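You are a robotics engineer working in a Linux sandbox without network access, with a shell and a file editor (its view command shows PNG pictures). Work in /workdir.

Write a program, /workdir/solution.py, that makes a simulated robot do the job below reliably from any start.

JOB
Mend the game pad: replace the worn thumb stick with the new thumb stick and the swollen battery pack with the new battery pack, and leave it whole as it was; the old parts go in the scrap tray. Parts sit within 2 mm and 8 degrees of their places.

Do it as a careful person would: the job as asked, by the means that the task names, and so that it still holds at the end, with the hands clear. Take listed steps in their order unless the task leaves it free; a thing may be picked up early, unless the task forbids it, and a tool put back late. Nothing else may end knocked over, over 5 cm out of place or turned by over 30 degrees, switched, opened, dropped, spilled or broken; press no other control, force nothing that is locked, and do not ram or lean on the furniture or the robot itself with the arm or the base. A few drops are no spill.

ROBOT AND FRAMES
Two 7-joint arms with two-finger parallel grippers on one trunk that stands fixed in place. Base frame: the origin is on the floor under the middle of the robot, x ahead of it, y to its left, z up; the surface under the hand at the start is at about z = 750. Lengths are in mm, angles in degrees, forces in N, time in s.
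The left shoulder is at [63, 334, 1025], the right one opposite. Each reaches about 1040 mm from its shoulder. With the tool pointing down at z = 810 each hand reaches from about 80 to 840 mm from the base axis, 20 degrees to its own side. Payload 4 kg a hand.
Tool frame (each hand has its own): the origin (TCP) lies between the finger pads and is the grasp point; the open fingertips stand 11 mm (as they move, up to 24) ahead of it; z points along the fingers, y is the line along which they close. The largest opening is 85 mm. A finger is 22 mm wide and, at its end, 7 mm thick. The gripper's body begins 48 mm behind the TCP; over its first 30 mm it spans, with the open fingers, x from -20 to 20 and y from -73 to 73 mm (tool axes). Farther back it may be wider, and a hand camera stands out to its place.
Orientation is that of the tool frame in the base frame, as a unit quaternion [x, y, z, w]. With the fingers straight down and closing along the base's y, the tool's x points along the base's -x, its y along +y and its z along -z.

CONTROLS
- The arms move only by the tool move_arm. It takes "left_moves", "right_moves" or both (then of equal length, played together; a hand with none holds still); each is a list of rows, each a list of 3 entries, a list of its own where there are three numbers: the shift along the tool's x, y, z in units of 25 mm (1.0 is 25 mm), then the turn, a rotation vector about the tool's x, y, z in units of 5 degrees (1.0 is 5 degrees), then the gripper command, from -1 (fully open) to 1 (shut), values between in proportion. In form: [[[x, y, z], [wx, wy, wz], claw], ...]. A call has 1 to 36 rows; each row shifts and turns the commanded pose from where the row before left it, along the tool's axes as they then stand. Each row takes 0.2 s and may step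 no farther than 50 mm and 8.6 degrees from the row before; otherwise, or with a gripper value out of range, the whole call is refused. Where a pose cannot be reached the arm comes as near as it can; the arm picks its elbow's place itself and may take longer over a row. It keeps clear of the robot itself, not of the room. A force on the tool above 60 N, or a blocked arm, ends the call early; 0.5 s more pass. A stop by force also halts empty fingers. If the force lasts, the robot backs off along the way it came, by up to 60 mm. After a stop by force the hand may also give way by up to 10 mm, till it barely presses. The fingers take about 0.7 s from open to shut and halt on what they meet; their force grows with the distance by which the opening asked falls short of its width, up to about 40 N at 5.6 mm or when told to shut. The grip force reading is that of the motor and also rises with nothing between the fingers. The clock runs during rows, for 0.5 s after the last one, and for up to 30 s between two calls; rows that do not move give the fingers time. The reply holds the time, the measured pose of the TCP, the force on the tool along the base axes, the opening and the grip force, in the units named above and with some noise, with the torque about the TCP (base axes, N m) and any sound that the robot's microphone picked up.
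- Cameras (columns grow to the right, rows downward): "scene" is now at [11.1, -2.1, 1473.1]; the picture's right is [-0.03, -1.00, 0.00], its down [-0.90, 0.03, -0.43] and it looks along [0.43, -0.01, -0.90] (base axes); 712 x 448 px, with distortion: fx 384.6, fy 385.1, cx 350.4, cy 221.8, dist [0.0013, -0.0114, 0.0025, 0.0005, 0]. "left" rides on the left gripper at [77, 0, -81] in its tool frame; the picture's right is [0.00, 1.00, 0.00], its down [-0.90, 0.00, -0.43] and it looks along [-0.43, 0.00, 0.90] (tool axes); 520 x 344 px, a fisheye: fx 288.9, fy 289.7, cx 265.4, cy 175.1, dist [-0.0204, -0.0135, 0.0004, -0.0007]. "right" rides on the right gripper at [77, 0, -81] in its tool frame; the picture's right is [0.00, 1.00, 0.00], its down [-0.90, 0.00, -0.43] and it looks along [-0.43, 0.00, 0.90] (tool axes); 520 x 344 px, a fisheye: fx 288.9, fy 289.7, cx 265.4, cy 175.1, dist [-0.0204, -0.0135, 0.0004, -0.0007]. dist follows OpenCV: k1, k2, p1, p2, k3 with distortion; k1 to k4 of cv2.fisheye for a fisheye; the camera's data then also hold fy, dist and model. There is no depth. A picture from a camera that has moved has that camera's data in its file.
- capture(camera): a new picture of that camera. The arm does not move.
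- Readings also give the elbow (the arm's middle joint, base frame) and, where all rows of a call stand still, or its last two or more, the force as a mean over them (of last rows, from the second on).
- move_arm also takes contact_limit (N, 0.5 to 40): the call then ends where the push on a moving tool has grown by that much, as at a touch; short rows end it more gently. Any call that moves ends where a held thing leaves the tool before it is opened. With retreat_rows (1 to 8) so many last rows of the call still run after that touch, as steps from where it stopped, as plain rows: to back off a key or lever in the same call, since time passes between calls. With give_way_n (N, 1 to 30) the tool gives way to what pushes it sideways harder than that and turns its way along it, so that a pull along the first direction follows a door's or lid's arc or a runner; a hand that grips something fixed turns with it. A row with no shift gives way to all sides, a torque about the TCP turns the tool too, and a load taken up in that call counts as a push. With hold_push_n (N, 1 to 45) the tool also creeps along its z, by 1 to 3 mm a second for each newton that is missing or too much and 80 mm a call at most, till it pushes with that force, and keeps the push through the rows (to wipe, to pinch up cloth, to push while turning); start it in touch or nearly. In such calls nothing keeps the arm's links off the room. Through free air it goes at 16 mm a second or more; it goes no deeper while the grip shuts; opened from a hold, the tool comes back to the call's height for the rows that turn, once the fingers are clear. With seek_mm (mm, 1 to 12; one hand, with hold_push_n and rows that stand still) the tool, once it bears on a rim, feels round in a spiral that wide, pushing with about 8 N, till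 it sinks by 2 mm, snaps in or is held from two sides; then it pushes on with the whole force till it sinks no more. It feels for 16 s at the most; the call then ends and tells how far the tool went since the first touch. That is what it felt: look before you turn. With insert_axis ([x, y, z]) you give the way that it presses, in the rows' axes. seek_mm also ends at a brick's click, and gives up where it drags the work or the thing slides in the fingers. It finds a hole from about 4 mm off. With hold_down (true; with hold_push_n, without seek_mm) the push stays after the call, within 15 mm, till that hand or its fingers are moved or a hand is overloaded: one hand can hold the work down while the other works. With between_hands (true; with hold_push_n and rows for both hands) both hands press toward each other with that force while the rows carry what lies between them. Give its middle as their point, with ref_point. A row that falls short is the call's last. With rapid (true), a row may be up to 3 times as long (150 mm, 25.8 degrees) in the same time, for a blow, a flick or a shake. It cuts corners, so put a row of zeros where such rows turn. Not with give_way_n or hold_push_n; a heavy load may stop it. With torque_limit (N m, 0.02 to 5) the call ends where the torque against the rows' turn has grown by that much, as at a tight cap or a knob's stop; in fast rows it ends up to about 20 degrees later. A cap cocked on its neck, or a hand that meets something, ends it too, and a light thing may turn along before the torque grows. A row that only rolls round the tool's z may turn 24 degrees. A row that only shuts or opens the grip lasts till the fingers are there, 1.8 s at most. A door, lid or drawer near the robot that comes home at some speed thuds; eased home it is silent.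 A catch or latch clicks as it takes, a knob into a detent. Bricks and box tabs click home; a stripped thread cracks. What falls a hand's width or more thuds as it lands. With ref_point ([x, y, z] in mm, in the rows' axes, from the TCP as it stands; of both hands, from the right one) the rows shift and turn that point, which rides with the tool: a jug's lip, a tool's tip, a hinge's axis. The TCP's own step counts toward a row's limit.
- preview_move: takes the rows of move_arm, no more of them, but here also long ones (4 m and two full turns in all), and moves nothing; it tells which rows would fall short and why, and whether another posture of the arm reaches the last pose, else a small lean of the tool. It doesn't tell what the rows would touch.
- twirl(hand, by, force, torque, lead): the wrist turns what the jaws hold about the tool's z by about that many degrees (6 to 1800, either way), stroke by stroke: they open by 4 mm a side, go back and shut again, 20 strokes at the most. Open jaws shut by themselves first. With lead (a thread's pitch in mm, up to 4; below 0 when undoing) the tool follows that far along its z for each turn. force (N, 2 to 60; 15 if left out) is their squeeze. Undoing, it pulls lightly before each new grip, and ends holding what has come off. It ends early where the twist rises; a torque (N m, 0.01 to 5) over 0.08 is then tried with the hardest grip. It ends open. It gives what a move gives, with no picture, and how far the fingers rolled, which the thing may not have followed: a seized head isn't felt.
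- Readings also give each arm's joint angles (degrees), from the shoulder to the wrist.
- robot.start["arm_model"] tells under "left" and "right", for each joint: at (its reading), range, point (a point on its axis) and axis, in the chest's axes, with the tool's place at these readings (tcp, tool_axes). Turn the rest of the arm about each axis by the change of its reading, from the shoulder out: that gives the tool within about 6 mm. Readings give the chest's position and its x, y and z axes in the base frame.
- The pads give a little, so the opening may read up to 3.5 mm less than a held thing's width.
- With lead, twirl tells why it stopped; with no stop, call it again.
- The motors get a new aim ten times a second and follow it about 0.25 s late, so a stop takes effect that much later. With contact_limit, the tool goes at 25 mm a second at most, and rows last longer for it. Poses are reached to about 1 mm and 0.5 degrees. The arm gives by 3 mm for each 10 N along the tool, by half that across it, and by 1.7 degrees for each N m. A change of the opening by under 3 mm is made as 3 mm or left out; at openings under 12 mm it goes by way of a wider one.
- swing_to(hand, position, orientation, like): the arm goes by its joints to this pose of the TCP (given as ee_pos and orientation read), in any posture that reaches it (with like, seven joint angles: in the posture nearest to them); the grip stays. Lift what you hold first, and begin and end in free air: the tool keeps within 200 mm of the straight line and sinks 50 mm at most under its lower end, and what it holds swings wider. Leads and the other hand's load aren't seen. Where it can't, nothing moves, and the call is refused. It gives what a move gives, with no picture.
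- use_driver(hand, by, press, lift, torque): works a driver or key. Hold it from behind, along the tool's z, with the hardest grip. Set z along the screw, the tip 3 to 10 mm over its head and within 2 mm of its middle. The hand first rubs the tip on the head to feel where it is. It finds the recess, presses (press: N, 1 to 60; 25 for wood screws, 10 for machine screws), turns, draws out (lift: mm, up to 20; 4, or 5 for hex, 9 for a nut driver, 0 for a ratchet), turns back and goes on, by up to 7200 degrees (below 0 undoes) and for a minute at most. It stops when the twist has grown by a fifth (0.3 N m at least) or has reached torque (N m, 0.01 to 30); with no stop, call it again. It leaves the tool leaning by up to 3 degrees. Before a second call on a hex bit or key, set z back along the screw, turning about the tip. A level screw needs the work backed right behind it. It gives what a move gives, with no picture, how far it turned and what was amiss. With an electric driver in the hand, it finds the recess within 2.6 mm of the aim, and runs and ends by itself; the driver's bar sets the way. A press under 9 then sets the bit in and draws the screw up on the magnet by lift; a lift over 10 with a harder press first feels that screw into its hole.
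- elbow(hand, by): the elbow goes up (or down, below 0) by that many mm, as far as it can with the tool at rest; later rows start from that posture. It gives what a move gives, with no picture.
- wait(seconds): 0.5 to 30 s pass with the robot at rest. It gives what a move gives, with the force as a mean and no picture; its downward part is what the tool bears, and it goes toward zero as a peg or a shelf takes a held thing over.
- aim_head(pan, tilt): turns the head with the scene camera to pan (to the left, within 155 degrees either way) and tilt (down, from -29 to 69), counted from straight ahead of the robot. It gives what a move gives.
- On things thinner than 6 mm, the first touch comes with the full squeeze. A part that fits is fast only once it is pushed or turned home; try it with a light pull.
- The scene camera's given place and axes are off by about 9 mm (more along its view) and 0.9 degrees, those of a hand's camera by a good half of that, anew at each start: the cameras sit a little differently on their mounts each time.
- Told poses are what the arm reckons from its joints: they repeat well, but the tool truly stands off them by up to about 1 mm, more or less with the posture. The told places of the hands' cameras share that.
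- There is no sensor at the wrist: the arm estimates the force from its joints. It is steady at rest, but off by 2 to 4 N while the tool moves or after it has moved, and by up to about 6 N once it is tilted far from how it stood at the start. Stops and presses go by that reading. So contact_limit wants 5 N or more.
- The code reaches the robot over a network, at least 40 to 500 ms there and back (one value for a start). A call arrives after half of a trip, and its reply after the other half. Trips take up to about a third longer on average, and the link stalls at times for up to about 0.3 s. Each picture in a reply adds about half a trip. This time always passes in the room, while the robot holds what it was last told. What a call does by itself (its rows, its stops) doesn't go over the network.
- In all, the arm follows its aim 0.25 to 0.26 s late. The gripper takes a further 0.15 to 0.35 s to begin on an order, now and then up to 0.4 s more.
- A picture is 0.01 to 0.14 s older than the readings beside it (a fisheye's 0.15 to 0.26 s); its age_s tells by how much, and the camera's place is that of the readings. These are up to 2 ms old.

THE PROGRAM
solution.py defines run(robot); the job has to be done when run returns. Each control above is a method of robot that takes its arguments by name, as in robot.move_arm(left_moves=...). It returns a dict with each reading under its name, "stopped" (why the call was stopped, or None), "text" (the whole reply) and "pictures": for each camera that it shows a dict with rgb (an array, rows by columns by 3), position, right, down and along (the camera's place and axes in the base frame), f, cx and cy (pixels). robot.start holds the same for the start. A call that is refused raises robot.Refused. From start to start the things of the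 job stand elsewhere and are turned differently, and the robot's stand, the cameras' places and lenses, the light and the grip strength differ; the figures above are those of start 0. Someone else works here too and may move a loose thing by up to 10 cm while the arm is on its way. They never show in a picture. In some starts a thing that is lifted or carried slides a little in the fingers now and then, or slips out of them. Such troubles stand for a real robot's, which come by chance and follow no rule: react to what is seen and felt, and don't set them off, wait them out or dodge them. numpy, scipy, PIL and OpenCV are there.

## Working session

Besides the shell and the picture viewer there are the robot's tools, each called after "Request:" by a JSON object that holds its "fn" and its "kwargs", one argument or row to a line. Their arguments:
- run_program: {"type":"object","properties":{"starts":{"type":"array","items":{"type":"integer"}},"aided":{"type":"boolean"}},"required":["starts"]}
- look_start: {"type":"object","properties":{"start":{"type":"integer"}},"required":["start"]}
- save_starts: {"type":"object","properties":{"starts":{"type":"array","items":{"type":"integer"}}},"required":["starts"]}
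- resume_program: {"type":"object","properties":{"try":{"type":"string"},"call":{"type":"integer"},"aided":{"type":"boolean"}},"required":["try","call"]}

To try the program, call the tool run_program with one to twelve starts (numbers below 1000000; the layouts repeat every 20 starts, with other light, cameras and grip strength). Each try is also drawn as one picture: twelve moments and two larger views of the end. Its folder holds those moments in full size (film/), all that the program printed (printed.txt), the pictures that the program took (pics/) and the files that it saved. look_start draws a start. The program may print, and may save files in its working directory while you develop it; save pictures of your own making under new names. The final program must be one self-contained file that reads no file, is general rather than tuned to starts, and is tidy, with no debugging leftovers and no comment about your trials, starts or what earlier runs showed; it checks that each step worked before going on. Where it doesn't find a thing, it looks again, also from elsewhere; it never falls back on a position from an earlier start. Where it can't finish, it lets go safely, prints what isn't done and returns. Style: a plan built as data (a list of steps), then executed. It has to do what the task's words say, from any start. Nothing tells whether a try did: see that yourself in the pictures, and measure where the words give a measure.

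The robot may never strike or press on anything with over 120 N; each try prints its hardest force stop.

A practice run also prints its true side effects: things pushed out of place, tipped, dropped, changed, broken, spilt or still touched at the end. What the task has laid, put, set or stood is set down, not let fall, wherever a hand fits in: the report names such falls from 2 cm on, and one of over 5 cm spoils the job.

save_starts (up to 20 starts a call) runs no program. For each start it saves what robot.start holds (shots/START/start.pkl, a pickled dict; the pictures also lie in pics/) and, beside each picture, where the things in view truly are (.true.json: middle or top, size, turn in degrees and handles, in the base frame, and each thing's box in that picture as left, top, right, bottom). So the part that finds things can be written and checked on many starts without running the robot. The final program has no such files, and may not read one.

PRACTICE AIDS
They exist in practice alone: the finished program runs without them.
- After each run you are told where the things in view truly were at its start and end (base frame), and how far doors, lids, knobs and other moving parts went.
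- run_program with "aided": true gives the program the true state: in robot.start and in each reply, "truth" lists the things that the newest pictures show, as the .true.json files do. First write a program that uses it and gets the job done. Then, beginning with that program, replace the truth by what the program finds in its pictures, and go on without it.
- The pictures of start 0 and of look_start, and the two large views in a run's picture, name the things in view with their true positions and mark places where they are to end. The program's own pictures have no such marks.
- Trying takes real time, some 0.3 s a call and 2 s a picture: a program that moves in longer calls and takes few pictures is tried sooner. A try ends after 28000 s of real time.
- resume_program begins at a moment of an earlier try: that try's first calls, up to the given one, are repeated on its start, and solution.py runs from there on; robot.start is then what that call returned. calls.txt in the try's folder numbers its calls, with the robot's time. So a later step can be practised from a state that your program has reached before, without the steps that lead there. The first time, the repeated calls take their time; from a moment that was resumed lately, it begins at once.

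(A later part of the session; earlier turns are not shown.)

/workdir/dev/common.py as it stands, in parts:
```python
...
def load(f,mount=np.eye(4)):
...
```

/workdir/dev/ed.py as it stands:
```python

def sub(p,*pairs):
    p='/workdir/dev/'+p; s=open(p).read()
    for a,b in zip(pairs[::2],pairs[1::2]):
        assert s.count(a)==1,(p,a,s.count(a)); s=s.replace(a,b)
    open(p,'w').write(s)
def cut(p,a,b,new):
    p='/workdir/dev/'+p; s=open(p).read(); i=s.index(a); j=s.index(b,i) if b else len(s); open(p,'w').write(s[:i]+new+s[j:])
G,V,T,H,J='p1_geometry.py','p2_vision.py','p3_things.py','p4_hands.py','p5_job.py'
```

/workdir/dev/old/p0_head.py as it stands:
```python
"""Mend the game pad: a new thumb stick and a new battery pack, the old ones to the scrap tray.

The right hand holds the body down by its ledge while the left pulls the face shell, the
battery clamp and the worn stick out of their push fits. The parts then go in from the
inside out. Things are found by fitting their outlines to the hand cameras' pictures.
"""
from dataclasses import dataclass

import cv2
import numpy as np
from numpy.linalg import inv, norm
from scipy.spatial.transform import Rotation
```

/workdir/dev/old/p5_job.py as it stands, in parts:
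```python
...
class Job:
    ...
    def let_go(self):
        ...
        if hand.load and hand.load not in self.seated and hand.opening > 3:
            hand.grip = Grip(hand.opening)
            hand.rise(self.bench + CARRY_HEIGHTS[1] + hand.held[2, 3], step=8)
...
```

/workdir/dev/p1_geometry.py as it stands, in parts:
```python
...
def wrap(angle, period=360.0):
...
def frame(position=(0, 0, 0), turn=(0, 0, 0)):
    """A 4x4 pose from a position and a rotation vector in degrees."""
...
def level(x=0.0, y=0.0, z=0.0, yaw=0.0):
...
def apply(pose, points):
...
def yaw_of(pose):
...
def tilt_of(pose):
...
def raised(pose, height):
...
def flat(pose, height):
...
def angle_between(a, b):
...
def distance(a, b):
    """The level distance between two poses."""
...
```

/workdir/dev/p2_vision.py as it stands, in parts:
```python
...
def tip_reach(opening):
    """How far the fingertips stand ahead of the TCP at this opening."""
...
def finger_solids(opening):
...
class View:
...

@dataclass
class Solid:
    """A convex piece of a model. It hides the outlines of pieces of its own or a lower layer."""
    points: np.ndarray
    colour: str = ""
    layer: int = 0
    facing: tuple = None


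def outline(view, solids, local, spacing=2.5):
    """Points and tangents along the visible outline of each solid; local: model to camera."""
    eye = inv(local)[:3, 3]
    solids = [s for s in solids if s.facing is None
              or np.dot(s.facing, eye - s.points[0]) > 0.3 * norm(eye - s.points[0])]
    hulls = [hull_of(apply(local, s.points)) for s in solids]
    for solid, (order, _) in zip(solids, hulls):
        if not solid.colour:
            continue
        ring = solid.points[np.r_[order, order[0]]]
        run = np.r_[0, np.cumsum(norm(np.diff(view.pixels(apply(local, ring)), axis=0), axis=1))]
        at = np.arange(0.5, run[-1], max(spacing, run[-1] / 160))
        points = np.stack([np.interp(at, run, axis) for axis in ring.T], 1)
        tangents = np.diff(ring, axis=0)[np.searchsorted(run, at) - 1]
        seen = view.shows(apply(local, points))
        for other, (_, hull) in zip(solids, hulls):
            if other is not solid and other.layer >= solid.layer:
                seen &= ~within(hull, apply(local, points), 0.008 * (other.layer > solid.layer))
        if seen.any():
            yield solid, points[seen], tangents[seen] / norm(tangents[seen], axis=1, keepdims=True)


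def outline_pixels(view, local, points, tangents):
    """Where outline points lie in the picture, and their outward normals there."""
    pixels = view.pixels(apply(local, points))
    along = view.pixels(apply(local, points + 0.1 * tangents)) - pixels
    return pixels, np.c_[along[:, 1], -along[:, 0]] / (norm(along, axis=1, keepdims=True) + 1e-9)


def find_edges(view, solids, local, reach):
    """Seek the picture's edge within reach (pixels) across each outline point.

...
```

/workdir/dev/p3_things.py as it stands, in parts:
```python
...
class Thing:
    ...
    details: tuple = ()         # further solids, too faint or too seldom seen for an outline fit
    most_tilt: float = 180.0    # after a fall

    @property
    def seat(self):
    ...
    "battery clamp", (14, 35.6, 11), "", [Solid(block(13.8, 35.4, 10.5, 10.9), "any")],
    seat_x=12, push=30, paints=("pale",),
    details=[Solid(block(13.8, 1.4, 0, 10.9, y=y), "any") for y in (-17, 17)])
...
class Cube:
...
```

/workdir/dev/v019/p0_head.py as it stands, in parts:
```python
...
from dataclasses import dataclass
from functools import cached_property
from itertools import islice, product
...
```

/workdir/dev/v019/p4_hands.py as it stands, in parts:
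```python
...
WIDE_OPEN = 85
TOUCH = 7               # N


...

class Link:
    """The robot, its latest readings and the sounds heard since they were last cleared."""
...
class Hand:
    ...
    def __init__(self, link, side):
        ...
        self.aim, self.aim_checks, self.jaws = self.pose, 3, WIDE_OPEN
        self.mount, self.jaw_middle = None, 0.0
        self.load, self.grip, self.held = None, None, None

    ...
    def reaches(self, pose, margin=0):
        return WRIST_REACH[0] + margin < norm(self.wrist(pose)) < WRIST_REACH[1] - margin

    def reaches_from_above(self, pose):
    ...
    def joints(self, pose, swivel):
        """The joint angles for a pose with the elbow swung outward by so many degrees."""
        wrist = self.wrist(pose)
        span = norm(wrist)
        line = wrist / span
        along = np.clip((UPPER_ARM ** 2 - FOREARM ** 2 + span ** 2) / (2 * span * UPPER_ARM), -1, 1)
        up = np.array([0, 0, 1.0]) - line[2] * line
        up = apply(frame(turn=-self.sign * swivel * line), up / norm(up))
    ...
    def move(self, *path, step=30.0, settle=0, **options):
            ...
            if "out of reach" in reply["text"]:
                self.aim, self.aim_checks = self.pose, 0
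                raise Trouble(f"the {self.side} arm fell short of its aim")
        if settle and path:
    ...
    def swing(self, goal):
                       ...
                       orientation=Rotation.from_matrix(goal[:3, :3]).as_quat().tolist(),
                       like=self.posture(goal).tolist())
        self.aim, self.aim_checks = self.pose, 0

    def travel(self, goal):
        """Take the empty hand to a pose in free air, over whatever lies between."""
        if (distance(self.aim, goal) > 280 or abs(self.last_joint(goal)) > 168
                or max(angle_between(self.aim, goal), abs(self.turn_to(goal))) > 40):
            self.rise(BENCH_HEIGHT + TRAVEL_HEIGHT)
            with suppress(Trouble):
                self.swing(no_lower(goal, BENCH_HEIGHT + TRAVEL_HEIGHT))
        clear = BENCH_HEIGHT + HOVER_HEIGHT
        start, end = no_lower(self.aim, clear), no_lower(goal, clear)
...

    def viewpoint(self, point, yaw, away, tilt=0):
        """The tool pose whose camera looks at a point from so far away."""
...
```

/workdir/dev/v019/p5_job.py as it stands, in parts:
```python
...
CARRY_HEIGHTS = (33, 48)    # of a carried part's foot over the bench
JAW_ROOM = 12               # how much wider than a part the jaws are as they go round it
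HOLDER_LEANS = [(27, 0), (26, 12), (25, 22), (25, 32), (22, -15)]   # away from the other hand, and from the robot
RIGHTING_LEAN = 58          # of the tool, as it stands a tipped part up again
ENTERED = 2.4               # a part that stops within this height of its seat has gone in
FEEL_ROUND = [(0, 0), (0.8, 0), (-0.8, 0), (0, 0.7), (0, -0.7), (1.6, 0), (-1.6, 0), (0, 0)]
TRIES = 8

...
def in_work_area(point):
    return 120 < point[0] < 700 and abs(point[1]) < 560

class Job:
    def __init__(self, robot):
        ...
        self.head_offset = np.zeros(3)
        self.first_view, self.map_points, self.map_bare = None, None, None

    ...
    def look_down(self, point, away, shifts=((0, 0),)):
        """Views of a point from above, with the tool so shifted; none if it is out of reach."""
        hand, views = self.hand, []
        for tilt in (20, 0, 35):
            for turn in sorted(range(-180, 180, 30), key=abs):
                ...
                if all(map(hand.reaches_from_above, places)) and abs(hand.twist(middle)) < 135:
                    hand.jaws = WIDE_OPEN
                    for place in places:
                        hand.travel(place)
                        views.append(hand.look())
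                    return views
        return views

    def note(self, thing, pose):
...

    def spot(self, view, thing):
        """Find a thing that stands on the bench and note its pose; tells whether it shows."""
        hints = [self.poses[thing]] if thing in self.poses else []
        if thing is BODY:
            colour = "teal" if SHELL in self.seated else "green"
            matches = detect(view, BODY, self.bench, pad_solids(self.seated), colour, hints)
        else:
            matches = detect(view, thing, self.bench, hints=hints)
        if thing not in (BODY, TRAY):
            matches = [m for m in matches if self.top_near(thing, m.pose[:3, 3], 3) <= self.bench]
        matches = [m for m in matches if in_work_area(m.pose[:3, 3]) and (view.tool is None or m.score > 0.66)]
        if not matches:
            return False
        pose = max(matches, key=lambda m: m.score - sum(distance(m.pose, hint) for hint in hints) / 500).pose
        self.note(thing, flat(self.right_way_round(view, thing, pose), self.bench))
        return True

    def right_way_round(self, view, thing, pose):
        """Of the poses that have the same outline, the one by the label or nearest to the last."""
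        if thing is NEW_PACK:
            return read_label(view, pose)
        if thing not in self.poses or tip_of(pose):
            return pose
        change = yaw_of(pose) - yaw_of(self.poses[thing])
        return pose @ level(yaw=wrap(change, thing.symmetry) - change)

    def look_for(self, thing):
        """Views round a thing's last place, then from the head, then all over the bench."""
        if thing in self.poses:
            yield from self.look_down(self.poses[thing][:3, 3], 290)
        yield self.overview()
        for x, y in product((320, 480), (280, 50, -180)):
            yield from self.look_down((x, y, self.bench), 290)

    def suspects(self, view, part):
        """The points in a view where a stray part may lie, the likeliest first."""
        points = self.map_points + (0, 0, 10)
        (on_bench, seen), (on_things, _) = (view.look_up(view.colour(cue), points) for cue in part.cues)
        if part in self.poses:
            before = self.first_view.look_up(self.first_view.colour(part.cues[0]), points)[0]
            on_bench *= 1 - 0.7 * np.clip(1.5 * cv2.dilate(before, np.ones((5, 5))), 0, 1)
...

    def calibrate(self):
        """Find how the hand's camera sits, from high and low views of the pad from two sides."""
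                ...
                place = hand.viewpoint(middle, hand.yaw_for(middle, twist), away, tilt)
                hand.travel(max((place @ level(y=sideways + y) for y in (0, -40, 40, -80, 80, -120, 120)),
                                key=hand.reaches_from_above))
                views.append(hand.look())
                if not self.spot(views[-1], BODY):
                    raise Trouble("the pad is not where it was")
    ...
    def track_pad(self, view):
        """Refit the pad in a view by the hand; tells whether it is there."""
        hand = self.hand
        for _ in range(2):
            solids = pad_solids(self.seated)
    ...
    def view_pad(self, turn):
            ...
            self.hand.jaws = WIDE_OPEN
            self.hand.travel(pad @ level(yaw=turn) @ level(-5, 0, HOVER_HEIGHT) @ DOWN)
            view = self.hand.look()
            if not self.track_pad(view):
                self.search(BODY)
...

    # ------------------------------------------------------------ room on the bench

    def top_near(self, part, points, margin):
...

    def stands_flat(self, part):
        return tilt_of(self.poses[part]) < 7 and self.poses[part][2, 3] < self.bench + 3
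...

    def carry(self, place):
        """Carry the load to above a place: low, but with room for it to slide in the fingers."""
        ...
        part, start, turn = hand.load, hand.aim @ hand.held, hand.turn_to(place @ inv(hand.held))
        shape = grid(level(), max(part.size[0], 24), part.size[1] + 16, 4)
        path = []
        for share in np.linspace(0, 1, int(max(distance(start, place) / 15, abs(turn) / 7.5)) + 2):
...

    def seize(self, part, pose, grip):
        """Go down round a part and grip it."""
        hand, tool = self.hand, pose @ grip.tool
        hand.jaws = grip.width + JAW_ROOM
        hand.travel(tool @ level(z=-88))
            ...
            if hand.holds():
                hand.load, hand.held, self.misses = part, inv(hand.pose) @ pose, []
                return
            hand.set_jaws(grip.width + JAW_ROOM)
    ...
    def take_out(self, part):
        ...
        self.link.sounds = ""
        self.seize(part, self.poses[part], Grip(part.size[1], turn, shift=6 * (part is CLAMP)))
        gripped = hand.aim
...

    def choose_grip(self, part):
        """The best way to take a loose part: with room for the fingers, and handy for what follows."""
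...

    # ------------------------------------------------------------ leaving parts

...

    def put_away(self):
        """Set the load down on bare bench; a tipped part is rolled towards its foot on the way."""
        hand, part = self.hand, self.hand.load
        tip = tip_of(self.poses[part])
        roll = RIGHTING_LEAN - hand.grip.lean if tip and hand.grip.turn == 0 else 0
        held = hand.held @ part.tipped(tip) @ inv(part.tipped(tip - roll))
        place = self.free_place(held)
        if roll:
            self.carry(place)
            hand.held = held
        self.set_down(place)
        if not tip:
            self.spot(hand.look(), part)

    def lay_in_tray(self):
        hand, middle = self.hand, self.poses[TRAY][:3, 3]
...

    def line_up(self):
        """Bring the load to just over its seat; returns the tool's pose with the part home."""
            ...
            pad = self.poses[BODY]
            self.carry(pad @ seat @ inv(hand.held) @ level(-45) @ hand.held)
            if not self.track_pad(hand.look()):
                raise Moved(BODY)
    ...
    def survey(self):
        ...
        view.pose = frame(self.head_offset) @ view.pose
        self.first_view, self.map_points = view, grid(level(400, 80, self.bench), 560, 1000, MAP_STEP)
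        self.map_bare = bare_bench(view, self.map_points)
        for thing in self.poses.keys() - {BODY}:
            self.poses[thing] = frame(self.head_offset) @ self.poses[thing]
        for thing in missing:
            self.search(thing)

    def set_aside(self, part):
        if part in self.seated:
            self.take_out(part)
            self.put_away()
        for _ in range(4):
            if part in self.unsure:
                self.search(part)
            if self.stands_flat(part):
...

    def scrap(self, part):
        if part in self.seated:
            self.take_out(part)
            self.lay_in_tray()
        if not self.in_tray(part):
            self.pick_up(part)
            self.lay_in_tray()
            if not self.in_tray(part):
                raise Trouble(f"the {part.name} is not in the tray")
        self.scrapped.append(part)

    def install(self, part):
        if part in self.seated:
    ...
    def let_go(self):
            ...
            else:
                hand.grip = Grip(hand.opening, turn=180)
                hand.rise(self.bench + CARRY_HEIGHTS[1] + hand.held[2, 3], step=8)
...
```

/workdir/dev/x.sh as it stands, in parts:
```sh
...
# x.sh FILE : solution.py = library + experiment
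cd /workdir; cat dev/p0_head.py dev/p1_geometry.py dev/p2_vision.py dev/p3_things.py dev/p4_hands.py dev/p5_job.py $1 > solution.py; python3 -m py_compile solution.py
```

```bash
cd /workdir && python3 - <<'EOF'
exec(open('/workdir/dev/ed.py').read())
sub('p0_head.py','from functools import cached_property','from functools import cached_property, partial')
# ---------------- hands
cut(H,'@dataclass\nclass Grip','class Link','''@dataclass
class Grip:
    """A way to take a part: across this width, turned about its upright, leaning away from the
    camera's side, shifted to the camera's side and deeper than usual."""
    width: float
    turn: float = 0.0
    lean: float = 0.0
    shift: float = 0.0
    depth: float = 0.0

    @property
    def tool(self):
        """The tool's pose in the part's frame."""
        return (level(z=TIP_HEIGHT + 1, yaw=self.turn) @ frame(turn=(0, self.lean, 0)) @ DOWN
                @ level(self.shift, 0, 1 + self.depth - tip_reach(self.width)))

    @property
    def righting_lean(self):
        """The lean of the tool that brings the part nearest to upright."""
        middle = np.mean(BENCH_LEANS)
        return float(np.clip(wrap(self.lean - middle) + middle, *BENCH_LEANS))

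    def is_square(self, part):
        return self.width == part.size[1] and not (self.lean or self.shift or self.depth)

    def footing(self, part, lean):
        """In the frame of the tool so leaning, the level frame under the part; and how far the
        fingertips reach below that."""
        upright = level(yaw=self.turn) @ frame(turn=(0, lean, 0)) @ DOWN
        points = apply(upright @ inv(self.tool), part.points)
        tips = apply(upright, [(x, 0, tip_reach(self.width)) for x in (-11, 11)])
        foot = points[:, 2].min()
        return inv(upright) @ level(*points.mean(0)[:2], foot), max(0.0, foot - tips[:, 2].min())

    def contact(self, part):
        """The area on which each finger bears."""
        along = part.size[0] + part.size[1] - self.width
        side = grid(level(z=5, yaw=self.turn) @ frame(turn=(90, 0, 0)), along - 1, 9, 1)
        x, _, z = apply(inv(self.tool), side).T
        return np.sum((abs(x) < 11) & (z < tip_reach(self.width)))

    def hand_points(self):
        """Points of the open hand and of the fingers' way as they shut, in the tool's frame."""
        opening = self.width + JAW_ROOM
        fingers = [grid(level(0, side * (opening / 2 + 3), tip_reach(self.width) - back), 22, 12, 2)
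                   for side in (-1, 1) for back in (0, 15)]
        return np.concatenate([np.reshape(fingers, (-1, 3)), *finger_solids(opening), CAMERA_CORNERS])


''')
sub(H,'TOUCH = 7               # N\n','''JAW_ROOM = 12           # how much wider than a part the jaws are as they go round it
TIP_HEIGHT = 4          # of the fingertips over a gripped part's foot, clear of the sockets' walls
BENCH_LEANS = (-25, 58)     # how far the tool may lean close over the bench
CAMERA_CORNERS = [(x, y, -62) for x in (60, 100) for y in (-22, 22)]
TOUCH = 7               # N
''')
sub(H,'''        return WRIST_REACH[0] + margin < norm(self.wrist(pose)) < WRIST_REACH[1] - margin
''','''        wrist = self.wrist(pose)
        x, y, _ = wrist + self.shoulder
        clear_of_robot = x > np.interp(self.sign * y, (-280, -150, 150, 330), (270, 150, 150, 0))
        return clear_of_robot and WRIST_REACH[0] + margin < norm(wrist) < WRIST_REACH[1] - margin
''',
'''        self.mount, self.jaw_middle = None, 0.0
''','''        self.mount, self.jaw_middle, self.cramped = None, 0.0, False
''',
'''                self.aim, self.aim_checks = self.pose, 0
                raise''','''                self.aim, self.aim_checks, self.cramped = self.pose, 0, True
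                raise''',
'''                       like=self.posture(goal).tolist())
        self.aim, self.aim_checks = self.pose, 0
''','''                       like=self.posture(goal).tolist())
        self.aim, self.aim_checks, self.cramped = self.pose, 0, False
''',
'''        if (distance(self.aim, goal) > 280 or abs''','''        if (self.cramped or distance(self.aim, goal) > 280 or abs''',
'''            self.rise(BENCH_HEIGHT + TRAVEL_HEIGHT)
            with suppress''','''            with suppress(Trouble):
                self.rise(BENCH_HEIGHT + TRAVEL_HEIGHT)
            with suppress''')
# ---------------- job
sub(J,'JAW_ROOM = 12               # how much wider than a part the jaws are as they go round it\n','',
 'RIGHTING_LEAN = 58          # of the tool, as it stands a tipped part up again\n','',
 'return 120 < point[0] < 700 and','return 120 < point[0] < 660 and',
 'self.first_view, self.map_points, self.map_bare = None, None, None','self.map_points, self.map_bare = None, None')
cut(J,'    def spot(self','    def calibrate','''    def spot(self, view, thing):
        """Find a thing that stands on the bench and note its pose; tells whether it shows."""
        hints = [self.poses[thing]] if thing in self.poses else []
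        if thing is BODY:
            colour = "teal" if SHELL in self.seated else "green"
            matches = detect(view, BODY, self.bench, pad_solids(self.seated), colour, hints)
        else:
            matches = detect(view, thing, self.bench, hints=hints)
        if thing not in (BODY, TRAY):
            matches = [m for m in matches if self.top_near(thing, m.pose[:3, 3], 3) <= self.bench]
        if thing.colour:
            matches = [m for m in matches if in_work_area(m.pose[:3, 3]) and (view.tool is None or m.score > 0.66)]
        else:
            matches = [m for m in matches if m.score > 0.5 + distance(m.pose, hints[0]) / 25]
        if not matches:
            return False
        pose = max(matches, key=lambda m: m.score - sum(distance(m.pose, hint) for hint in hints) / 500).pose
        self.note(thing, flat(self.right_way_round(view, thing, pose), self.bench))
        return True

    def right_way_round(self, view, thing, pose):
        """Of the poses that have the same outline, the one by the label or nearest to the last."""
        if thing is NEW_PACK:
            return read_label(view, pose)
        return min((pose @ level(yaw=turn) for turn in np.arange(0, 360, thing.symmetry)),
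                   key=partial(angle_between, self.poses.get(thing, pose)))

    def look_for(self, thing):
        """Views round a thing's last place, then from the head if it is large, then all over the bench."""
        last = self.poses.get(thing, level(400, 100))
        yield from self.look_down(flat(last, self.bench)[:3, 3], 290)
        if thing in (BODY, TRAY):
            yield self.overview()
        places = [level(x, y, self.bench) for x in (320, 480) for y in (340, 110, -120)]
        for place in sorted(places, key=partial(distance, last)):
            yield from self.look_down(place[:3, 3], 290)

    def suspects(self, view, part):
        """The points in a view where a stray part may lie, the likeliest first."""
        tiles = self.map_points[20::40, 20::40].reshape(-1, 3)
        tiles = tiles[view.shows(apply(inv(view.pose), tiles), -20) & self.on_bench(tiles, 50)]
        matches = [match for tile in tiles for match in map(
            Cube([view], part, partial(self.top_near, part), tile + (0, 0, 10), 54, 20).match, part.turns(90, 30))]
        last = self.poses.get(part, self.poses[BODY])
        matches.sort(key=lambda match: distance(match.pose, last) / 1000 - match.score)
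        points = np.array([part.middle(match.pose) for match in (*matches[:1], Match(last, 0), *matches)])
        return filter(in_work_area, points[self.on_bench(points, 20)])

    def examine(self, part, point):
        """Look closely for a part that lies near a point in any way; returns its matches."""
        point = (*point[:2], self.bench + 15)
        views = self.look_down(point, 200, ((-55, 0), (0, -50), (0, 50)))
        matches = match_anyhow(views, part, partial(self.top_near, part), point) if views else []
        return [Match(self.right_way_round(views[0], part, match.pose),
                      match.score - 0.02 * len(self.misses_at(match.pose))) for match in matches]

    def search(self, thing):
        """Find a thing anew. A poor match of a part counts only once other places have been tried."""
        examined, matches = [], [Match(None, 0)]
        for view in self.look_for(thing):
            if thing in (BODY, TRAY):
                if self.spot(view, thing):
                    return
                continue
            fresh = (point for point in self.suspects(view, thing)
                     if all(norm((point - old)[:2]) > 30 for old in examined))
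            for point in islice(fresh, 3):
                examined.append(point)
                matches = ranked(matches + self.examine(thing, point))
                if matches[0].score > max(0.16, thing.sure_score - 0.025 * len(examined)):
                    self.note(thing, matches[0].pose)
                    return
        raise Lost(f"the {thing.name} is not to be seen")

''')
sub(J,'''                    hand.jaws = WIDE_OPEN
                    for place in places:
                        hand.travel(place)
                        views.append(hand.look())
                    return views
        return views
''','''                    hand.jaws = WIDE_OPEN
                    with suppress(Trouble):
                        return [hand.look_from(place) for place in places]
                    return []
        return []
''','''        hand, views = self.hand, []
        for tilt in (20''','''        hand = self.hand
        for tilt in (20''',
'''                hand.travel(max((place @ level(y=sideways + y) for y in (0, -40, 40, -80, 80, -120, 120)),
                                key=hand.reaches_from_above))
                views.append(hand.look())
''','''                places = [place @ level(y=sideways + y) for y in (0, -40, 40, -80, 80, -120, 120)]
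                views.append(hand.look_from(max(places, key=hand.reaches_from_above)))
''',
'''            self.hand.travel(pad @ level(yaw=turn) @ level(-5, 0, HOVER_HEIGHT) @ DOWN)
            view = self.hand.look()
''','''            view = self.hand.look_from(pad @ level(yaw=turn) @ level(-5, 0, HOVER_HEIGHT) @ DOWN)
''')
sub(H,'    def viewpoint(self','''    def look_from(self, place):
        self.travel(place)
        return self.look()

    def viewpoint(self''')
cut(J,'    def stands_flat','    def carry(self','''    def on_bench(self, points, margin=0):
        """Which points lie within a margin of bench top that only the job's things stand on."""
        bare = cv2.dilate(self.map_bare, np.ones([1 + 2 * int(margin / MAP_STEP)] * 2))
        return sample(bare, (points - self.map_points[0, 0])[None, :, :2] / MAP_STEP)[0] > 0

    def stands_flat(self, part):
        return tilt_of(self.poses[part]) < 8 and self.poses[part][2, 3] < self.bench + 3

    def free_place(self, held):
        """The nearest pose on bare bench for a part so held, with room for the hand."""
        hand, points = self.hand, self.map_points
        part, now = hand.load, hand.aim @ hand.held
        bare = (cv2.erode(self.map_bare, np.ones((11, 11))) > 0) & (self.top_near(part, points, 18) <= self.bench)
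        bare &= points[..., 0] < max(pose[0, 3] for thing, pose in self.poses.items() if thing is not part) + 45
        room = cv2.distanceTransform(np.pad(bare, 1).astype(np.uint8), cv2.DIST_L2, 5)[1:-1, 1:-1] * MAP_STEP
        length, width, _ = part.size
        reach = apply(inv(held), [(x, y, z) for x in (-12, 12) for z in range(20, -180, -20)
                                  for y in np.linspace(-0.5, 0.5, 9) * (hand.grip.width + 40)])
        shape = np.r_[grid(level(), length, width, 7).reshape(-1, 3), reach[reach[:, 2] < 95]]
        middles = points[::3, ::3][room[::3, ::3] > min(length, width) / 2]
        options = []
        for turn in range(-180, 180, 15):
            cells = (middles[:, None] + apply(level(yaw=yaw_of(now) + turn), shape) - points[0, 0]) / MAP_STEP
            margins = sample(room, cells[..., :2]).min(1)
            costs = norm(middles[:, :2] - now[:2, 3], axis=1) + 0.8 * abs(turn) - 12 * np.minimum(margins, 18)
            options += [(costs[i], i, turn) for i in np.flatnonzero(margins > 2)]
        for _, index, turn in sorted(options):
            place = level(*middles[index], yaw_of(now) + turn)
            carried, leaning = place @ inv(hand.held), place @ inv(held)
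            if (hand.reaches(carried) and hand.reaches(place @ Grip(width).tool, 20)
                    and distance(place, self.poses[BODY] @ level(120)) > 45
                    and abs(hand.turn_to(carried)) < 170 and abs(hand.last_joint(carried)) < 150
                    and (held is hand.held
                         or hand.reaches(leaning, 20) and abs(hand.twist(leaning)) < 120 and hand.bends_to(leaning))):
                return place
        raise Trouble(f"there is no room for the {part.name} on the bench")

''')
sub(J,'''        shape = grid(level(), max(part.size[0], 24), part.size[1] + 16, 4)
''','''        shape = grid(level(), max(part.size[0], 28), part.size[1] + 16, 4)
''',
'''    def seize(self, part, pose, grip):
        """Go down round a part and grip it."""
        hand, tool = self.hand, pose @ grip.tool
''','''    def seize(self, part, grip):
        """Go down round a part and grip it."""
        hand, tool = self.hand, self.poses[part] @ grip.tool
''',
'''                hand.load, hand.held, self.misses = part, inv(hand.pose) @ pose, []
''','''                hand.load, self.misses = part, []
                hand.held = grip.footing(part, 0)[0] if grip.lean else inv(hand.pose) @ self.poses[part]
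''',
'self.seize(part, self.poses[part], Grip(','self.seize(part, Grip(')
cut(J,'    def choose_grip','    # ------------------------------------------------------------ leaving','''    def grip_cost(self, part, grip):
        """How poor a way to take a loose part is, now and for what follows."""
        hand, tool = self.hand, self.poses[part] @ grip.tool
        points = apply(tool, grip.hand_points())
        clash = max(0, (self.top_near(part, points, 0.5) + 0.7 - points[:, 2]).max())
        near_clutter = np.mean(~self.on_bench(points, 5) & (points[:, 2] < self.bench + 85))
        tilt_left = abs(wrap(grip.lean - grip.righting_lean))
        fall = grip.footing(part, grip.righting_lean)[1]
        unhandy = {0: 0, 90: 400, 180: 300}[abs(wrap(grip.turn - self.easy_turn(), part.seat_symmetry))]
        failed = sum(old.turn == grip.turn and abs(wrap(old.lean - grip.lean)) < 20
                     for old in self.misses_at(self.poses[part]))
        return (400 * clash + 400 * near_clutter + 10 * max(0, 130 - grip.contact(part)) + 3000 * failed
                + 10 * tilt_of(tool @ DOWN) + 20 * tilt_left + 30 * fall + 8 * abs(grip.shift) + 3 * abs(grip.depth)
                + 600 * (not grip.is_square(part)) + unhandy + abs(hand.twist(tool) - 40))

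    def choose_grip(self, part):
        """The best way to take a loose part, however it lies."""
        hand, pose, grips = self.hand, self.poses[part], []
        for turn, slant, way, depth in product((0, 90, 180, 270), range(-30, 31, 15), (0, -1, 1), (0, -2, -6, 3, 6)):
            along, width = part.size[1::-1] if turn % 180 else part.size[:2]
            x, _, z = (pose @ level(yaw=turn))[2, :3]
            grip = Grip(width, turn, round(np.degrees(np.arctan2(x, z))) + slant, way * along / 4, depth)
            if width + JAW_ROOM < WIDE_OPEN and grip.contact(part) > 35:
                grips.append(grip)
        for grip in sorted(grips, key=partial(self.grip_cost, part)):
            tool = pose @ grip.tool
            if hand.reaches_from_above(tool) and (grip.is_square(part) or hand.bends_to(tool)):
                return grip
        raise Trouble(f"the {part.name} is out of reach")

    def pick_up(self, part):
        """Take a loose part; tells whether it is held squarely enough to be fitted."""
        hand = self.hand
        for _ in range(4):
            searched = part in self.unsure
            if searched:
                self.search(part)
            standing = self.stands_flat(part)
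            if standing:
                self.note(part, flat(self.poses[part], self.bench))
            grip, expected = self.choose_grip(part), self.poses[part]
            hand.jaws = min(grip.width + 40, WIDE_OPEN)
            if standing and not self.spot(hand.look_from(expected @ grip.tool @ level(z=-88)), part) and not searched:
                self.unsure.add(part)
            elif distance(expected, self.poses[part]) < 15 and angle_between(expected, self.poses[part]) < 12:
                break
        self.seize(part, grip)
        square = standing and grip.is_square(part)
        if square:
            view = hand.look()
            between = view.tool @ level(y=hand.jaw_middle) @ inv(grip.tool)
            match = fit([view], part.solids, flat(between, self.bench), (3, 0.3, 0, 0, 0, 0.5), (5, 3, 2))
            hand.held = inv(view.tool) @ match.pose
            hand.jaw_middle, square = hand.held[1, 3], match.score > 0.45
        hand.glide(raised(hand.aim, 15), step=5)
        return square

''')
cut(J,'    def put_away','    def lay_in_tray','''    def put_away(self):
        """Set the load down on bare bench, as near to upright as the hand can lean."""
        hand, part, lean = self.hand, self.hand.load, self.hand.grip.righting_lean
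        held = hand.grip.footing(part, lean)[0] if lean else hand.held
        place = self.free_place(held)
        if lean:
            self.carry(place)
            hand.held = held
        self.set_down(place)
        if abs(lean) < 20:
            self.spot(hand.look(), part)

''')
sub(J,'''            self.carry(pad @ seat @ inv(hand.held) @ level(-45) @ hand.held)
''','''            self.carry(self.beside_pad(seat))
''','''    def line_up(self):''','''    def beside_pad(self, seat):
        """A place for the load off its seat's side, from where the camera has the pad before it."""
        hand = self.hand
        aside = min((BODY.size[1] + hand.load.size[1]) / 2 + 10, 55)
        tools = [self.poses[BODY] @ seat @ inv(hand.held) @ level(-45, y) for y in (-aside, aside, 0)]
        tools[:2] = sorted(tools[:2], key=partial(distance, hand.aim))
        for tool in tools:
            if hand.reaches(tool, 10) and self.on_bench(grid(tool, 40, 2 * aside, 10).reshape(-1, 3), 5).all():
                break
        return tool @ hand.held

    def line_up(self):''')
cut(J,'''        self.first_view, self.map_points = view''','''    def set_aside''','''        for thing in self.poses.keys() - {BODY}:
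            self.poses[thing] = frame(self.head_offset) @ self.poses[thing]
        self.map_points = grid(level(400, 80, self.bench), 560, 1000, MAP_STEP)
        self.map_bare = bare_bench(view, self.map_points, self.top_near(None, self.map_points, 16) > self.bench)
        for thing in missing:
            self.search(thing)

''')
cut(J,'    def scrap(self','    def install','''    def scrap(self, part):
        if part in self.seated:
            self.take_out(part)
        elif not self.fell_into_tray(part):
            self.pick_up(part)
        if self.hand.load:
            self.lay_in_tray()
        if not self.in_tray(part):
            raise Trouble(f"the {part.name} is not in the tray")
        self.scrapped.append(part)

''')
sub(J,'''    # ------------------------------------------------------------ room on the bench
''','''    def fell_into_tray(self, part):
        """Whether a part that got away lies wholly within the tray's walls, on its floor."""
        self.search(part)
        points = apply(inv(self.poses[TRAY]) @ self.poses[part], part.points)
        return all(np.abs(points).max(0)[:2] < np.divide(TRAY.size[:2], 2)) and points[:, 2].min() < TRAY_FLOOR + 5

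    # ------------------------------------------------------------ room on the bench
''','hand.grip = Grip(hand.opening, turn=180)','hand.grip = Grip(hand.opening)',
'''                self.put_away()
        hand.rise(self.bench + HOVER_HEIGHT, step=12)
''','''                self.put_away()
        if not hand.cramped:
            hand.rise(self.bench + HOVER_HEIGHT, step=12)
''')
sub(T,'''    most_tilt: float = 180.0    # after a fall
''','''    most_tilt: float = 180.0    # after a fall
    sure_score: float = 0.3     # of a match that nothing else on the bench reaches
''','paints=("pale",),','paints=("pale",), sure_score=0.42,')
EOF
sleep 240; cat /tmp/a.txt /tmp/b.txt; top -bn1 | head -12
```

```text
new thumb stick 0:0.60 e1 t1/0 | 3:0.33 e1 t1/0 | 6:0.35 e4 t1/0 | 74:0.47 e0 t99/103 | 75:0.45 e1 t102/103 | 80:0.58 e0 t1/0 | 103:0.38 e0 t93/92 | 104:0.39 e0 t90/92 | 123:0.43 e0 t105/107 | 125:0.40 e2 t104/107 | 158:0.56 e0 t0/0 
   neg [(0.18, 76), (0.18, 4), (0.16, 106), (0.13, 5), (0.1, 109), (0.04, 77)]
face shell 24:0.41 e2 t32/27 | 25:0.40 e4 t19/20 | 26:0.56 e1 t1/0 | 27:0.56 e2 t0/0 | 28:0.27 e3 t3/0 | 29:0.24 e2 t0/0 | 31:0.40 e1 t2/0 | 91:0.56 e2 t1/0 
   neg [(-0.33, 33), (-0.35, 32), (-0.46, 30)]
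worn thumb stick 57:0.45 e1 t108/111 | 58:0.44 e2 t107/111 | 63:0.43 e1 t111/112 | 66:0.42 e1 t112/112 | 71:0.43 e1 t108/111 | 73:0.47 e2 t108/110 | 107:0.24 e1 t2/0 | 138:0.34 e1 t42/43 | 139:0.30 e0 t43/43 | 143:0.31 e0 t50/49 | 144:0.33 e0 t50/49 | 152:0.41 e0 t63/63 | 153:0.40 e1 t65/63 | 157:0.37 e1 t0/0 | 163:0.28 e2 t2/0 
   neg [(0.21, 61), (-0.17, 62), (-0.18, 65), (-0.23, 69), (-0.23, 68), (-0.24, 60)]
8.0s each
new battery pack 1:0.74 e0 t180/0 | 2:0.74 e1 t180/0 | 7:0.69 e2 t177/0 | 9:0.63 e1 t157/21 | 10:0.63 e0 t157/21 | 11:0.65 e1 t157/20 | 12:0.70 e1 t156/20 | 13:0.67 e0 t158/19 | 14:0.67 e0 t157/19 | 17:0.63 e1 t121/56 | 20:0.64 e1 t123/56 | 81:0.45 e0 t91/90 | 84:0.41 e1 t90/90 | 85:0.45 e1 t90/90 | 87:0.45 e0 t88/90 | 148:0.69 e0 t180/0 | 162:0.77 e2 t180/0 
   neg [(0.16, 86), (-0.04, 22), (-0.16, 82), (-0.19, 83), (-0.2, 21), (-0.21, 89)]
battery clamp 8:0.21 e39 t109/0 | 15:0.21 e41 t111/0 | 16:0.50 e1 t4/0 | 37:0.29 e1 t175/180 | 38:0.39 e1 t178/180 | 39:0.40 e0 t178/180 | 40:0.38 e2 t178/180 | 43:0.37 e1 t180/180 | 44:0.32 e1 t180/180 | 49:0.33 e2 t178/180 | 52:0.35 e2 t180/180 | 59:0.48 e1 t0/0 | 67:0.41 e2 t4/0 | 141:0.37 e2 t9/0 | 154:0.47 e2 t1/0 
   neg [(0.4, 36), (0.4, 34), (0.31, 50), (0.31, 35), (0.3, 48), (0.28, 45)]
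swollen battery pack 159:0.44 e6 t21/0 | 174:0.45 e4 t18/0 
   neg [(0.26, 165), (0.19, 161), (0.15, 171), (0.15, 169), (0.15, 167), (0.14, 170)]
9.7s each
top - 06:28:28 up  5:09,  0 users,  load average: 0.02, 0.64, 1.01
Tasks: 79 total, 1 running, 78 sleep, 0 d-sleep, 0 stopped, 0 zombie
%Cpu(s):  0.0 us,  2.4 sy,  0.0 ni, 97.6 id,  0.0 wa,  0.0 hi,  0.0 si,  0.0 st 
MiB Mem :   3984.7 total,   3738.8 free,    314.8 used,    110.1 buff/cache     
MiB Swap:      0.0 total,      0.0 free,      0.0 used.   3669.9 avail Mem 

  PID USER      PR  NI    VIRT    RES    SHR S  %CPU  %MEM     TIME+ COMMAND
    1 root      10 -10   66400  13640   9928 S   0.0   0.3   1:30.19 process_a+
    2 root      20   0       0      0      0 S   0.0   0.0   0:00.01 kthreadd
    3 root      20   0       0      0      0 S   0.0   0.0   0:00.00 pool_work+
    4 root       0 -20       0      0      0 I   0.0   0.0   0:00.00 kworker/R+
    5 root       0 -20       0      0      0 I   0.0   0.0   0:00.00 kworker/R+
```

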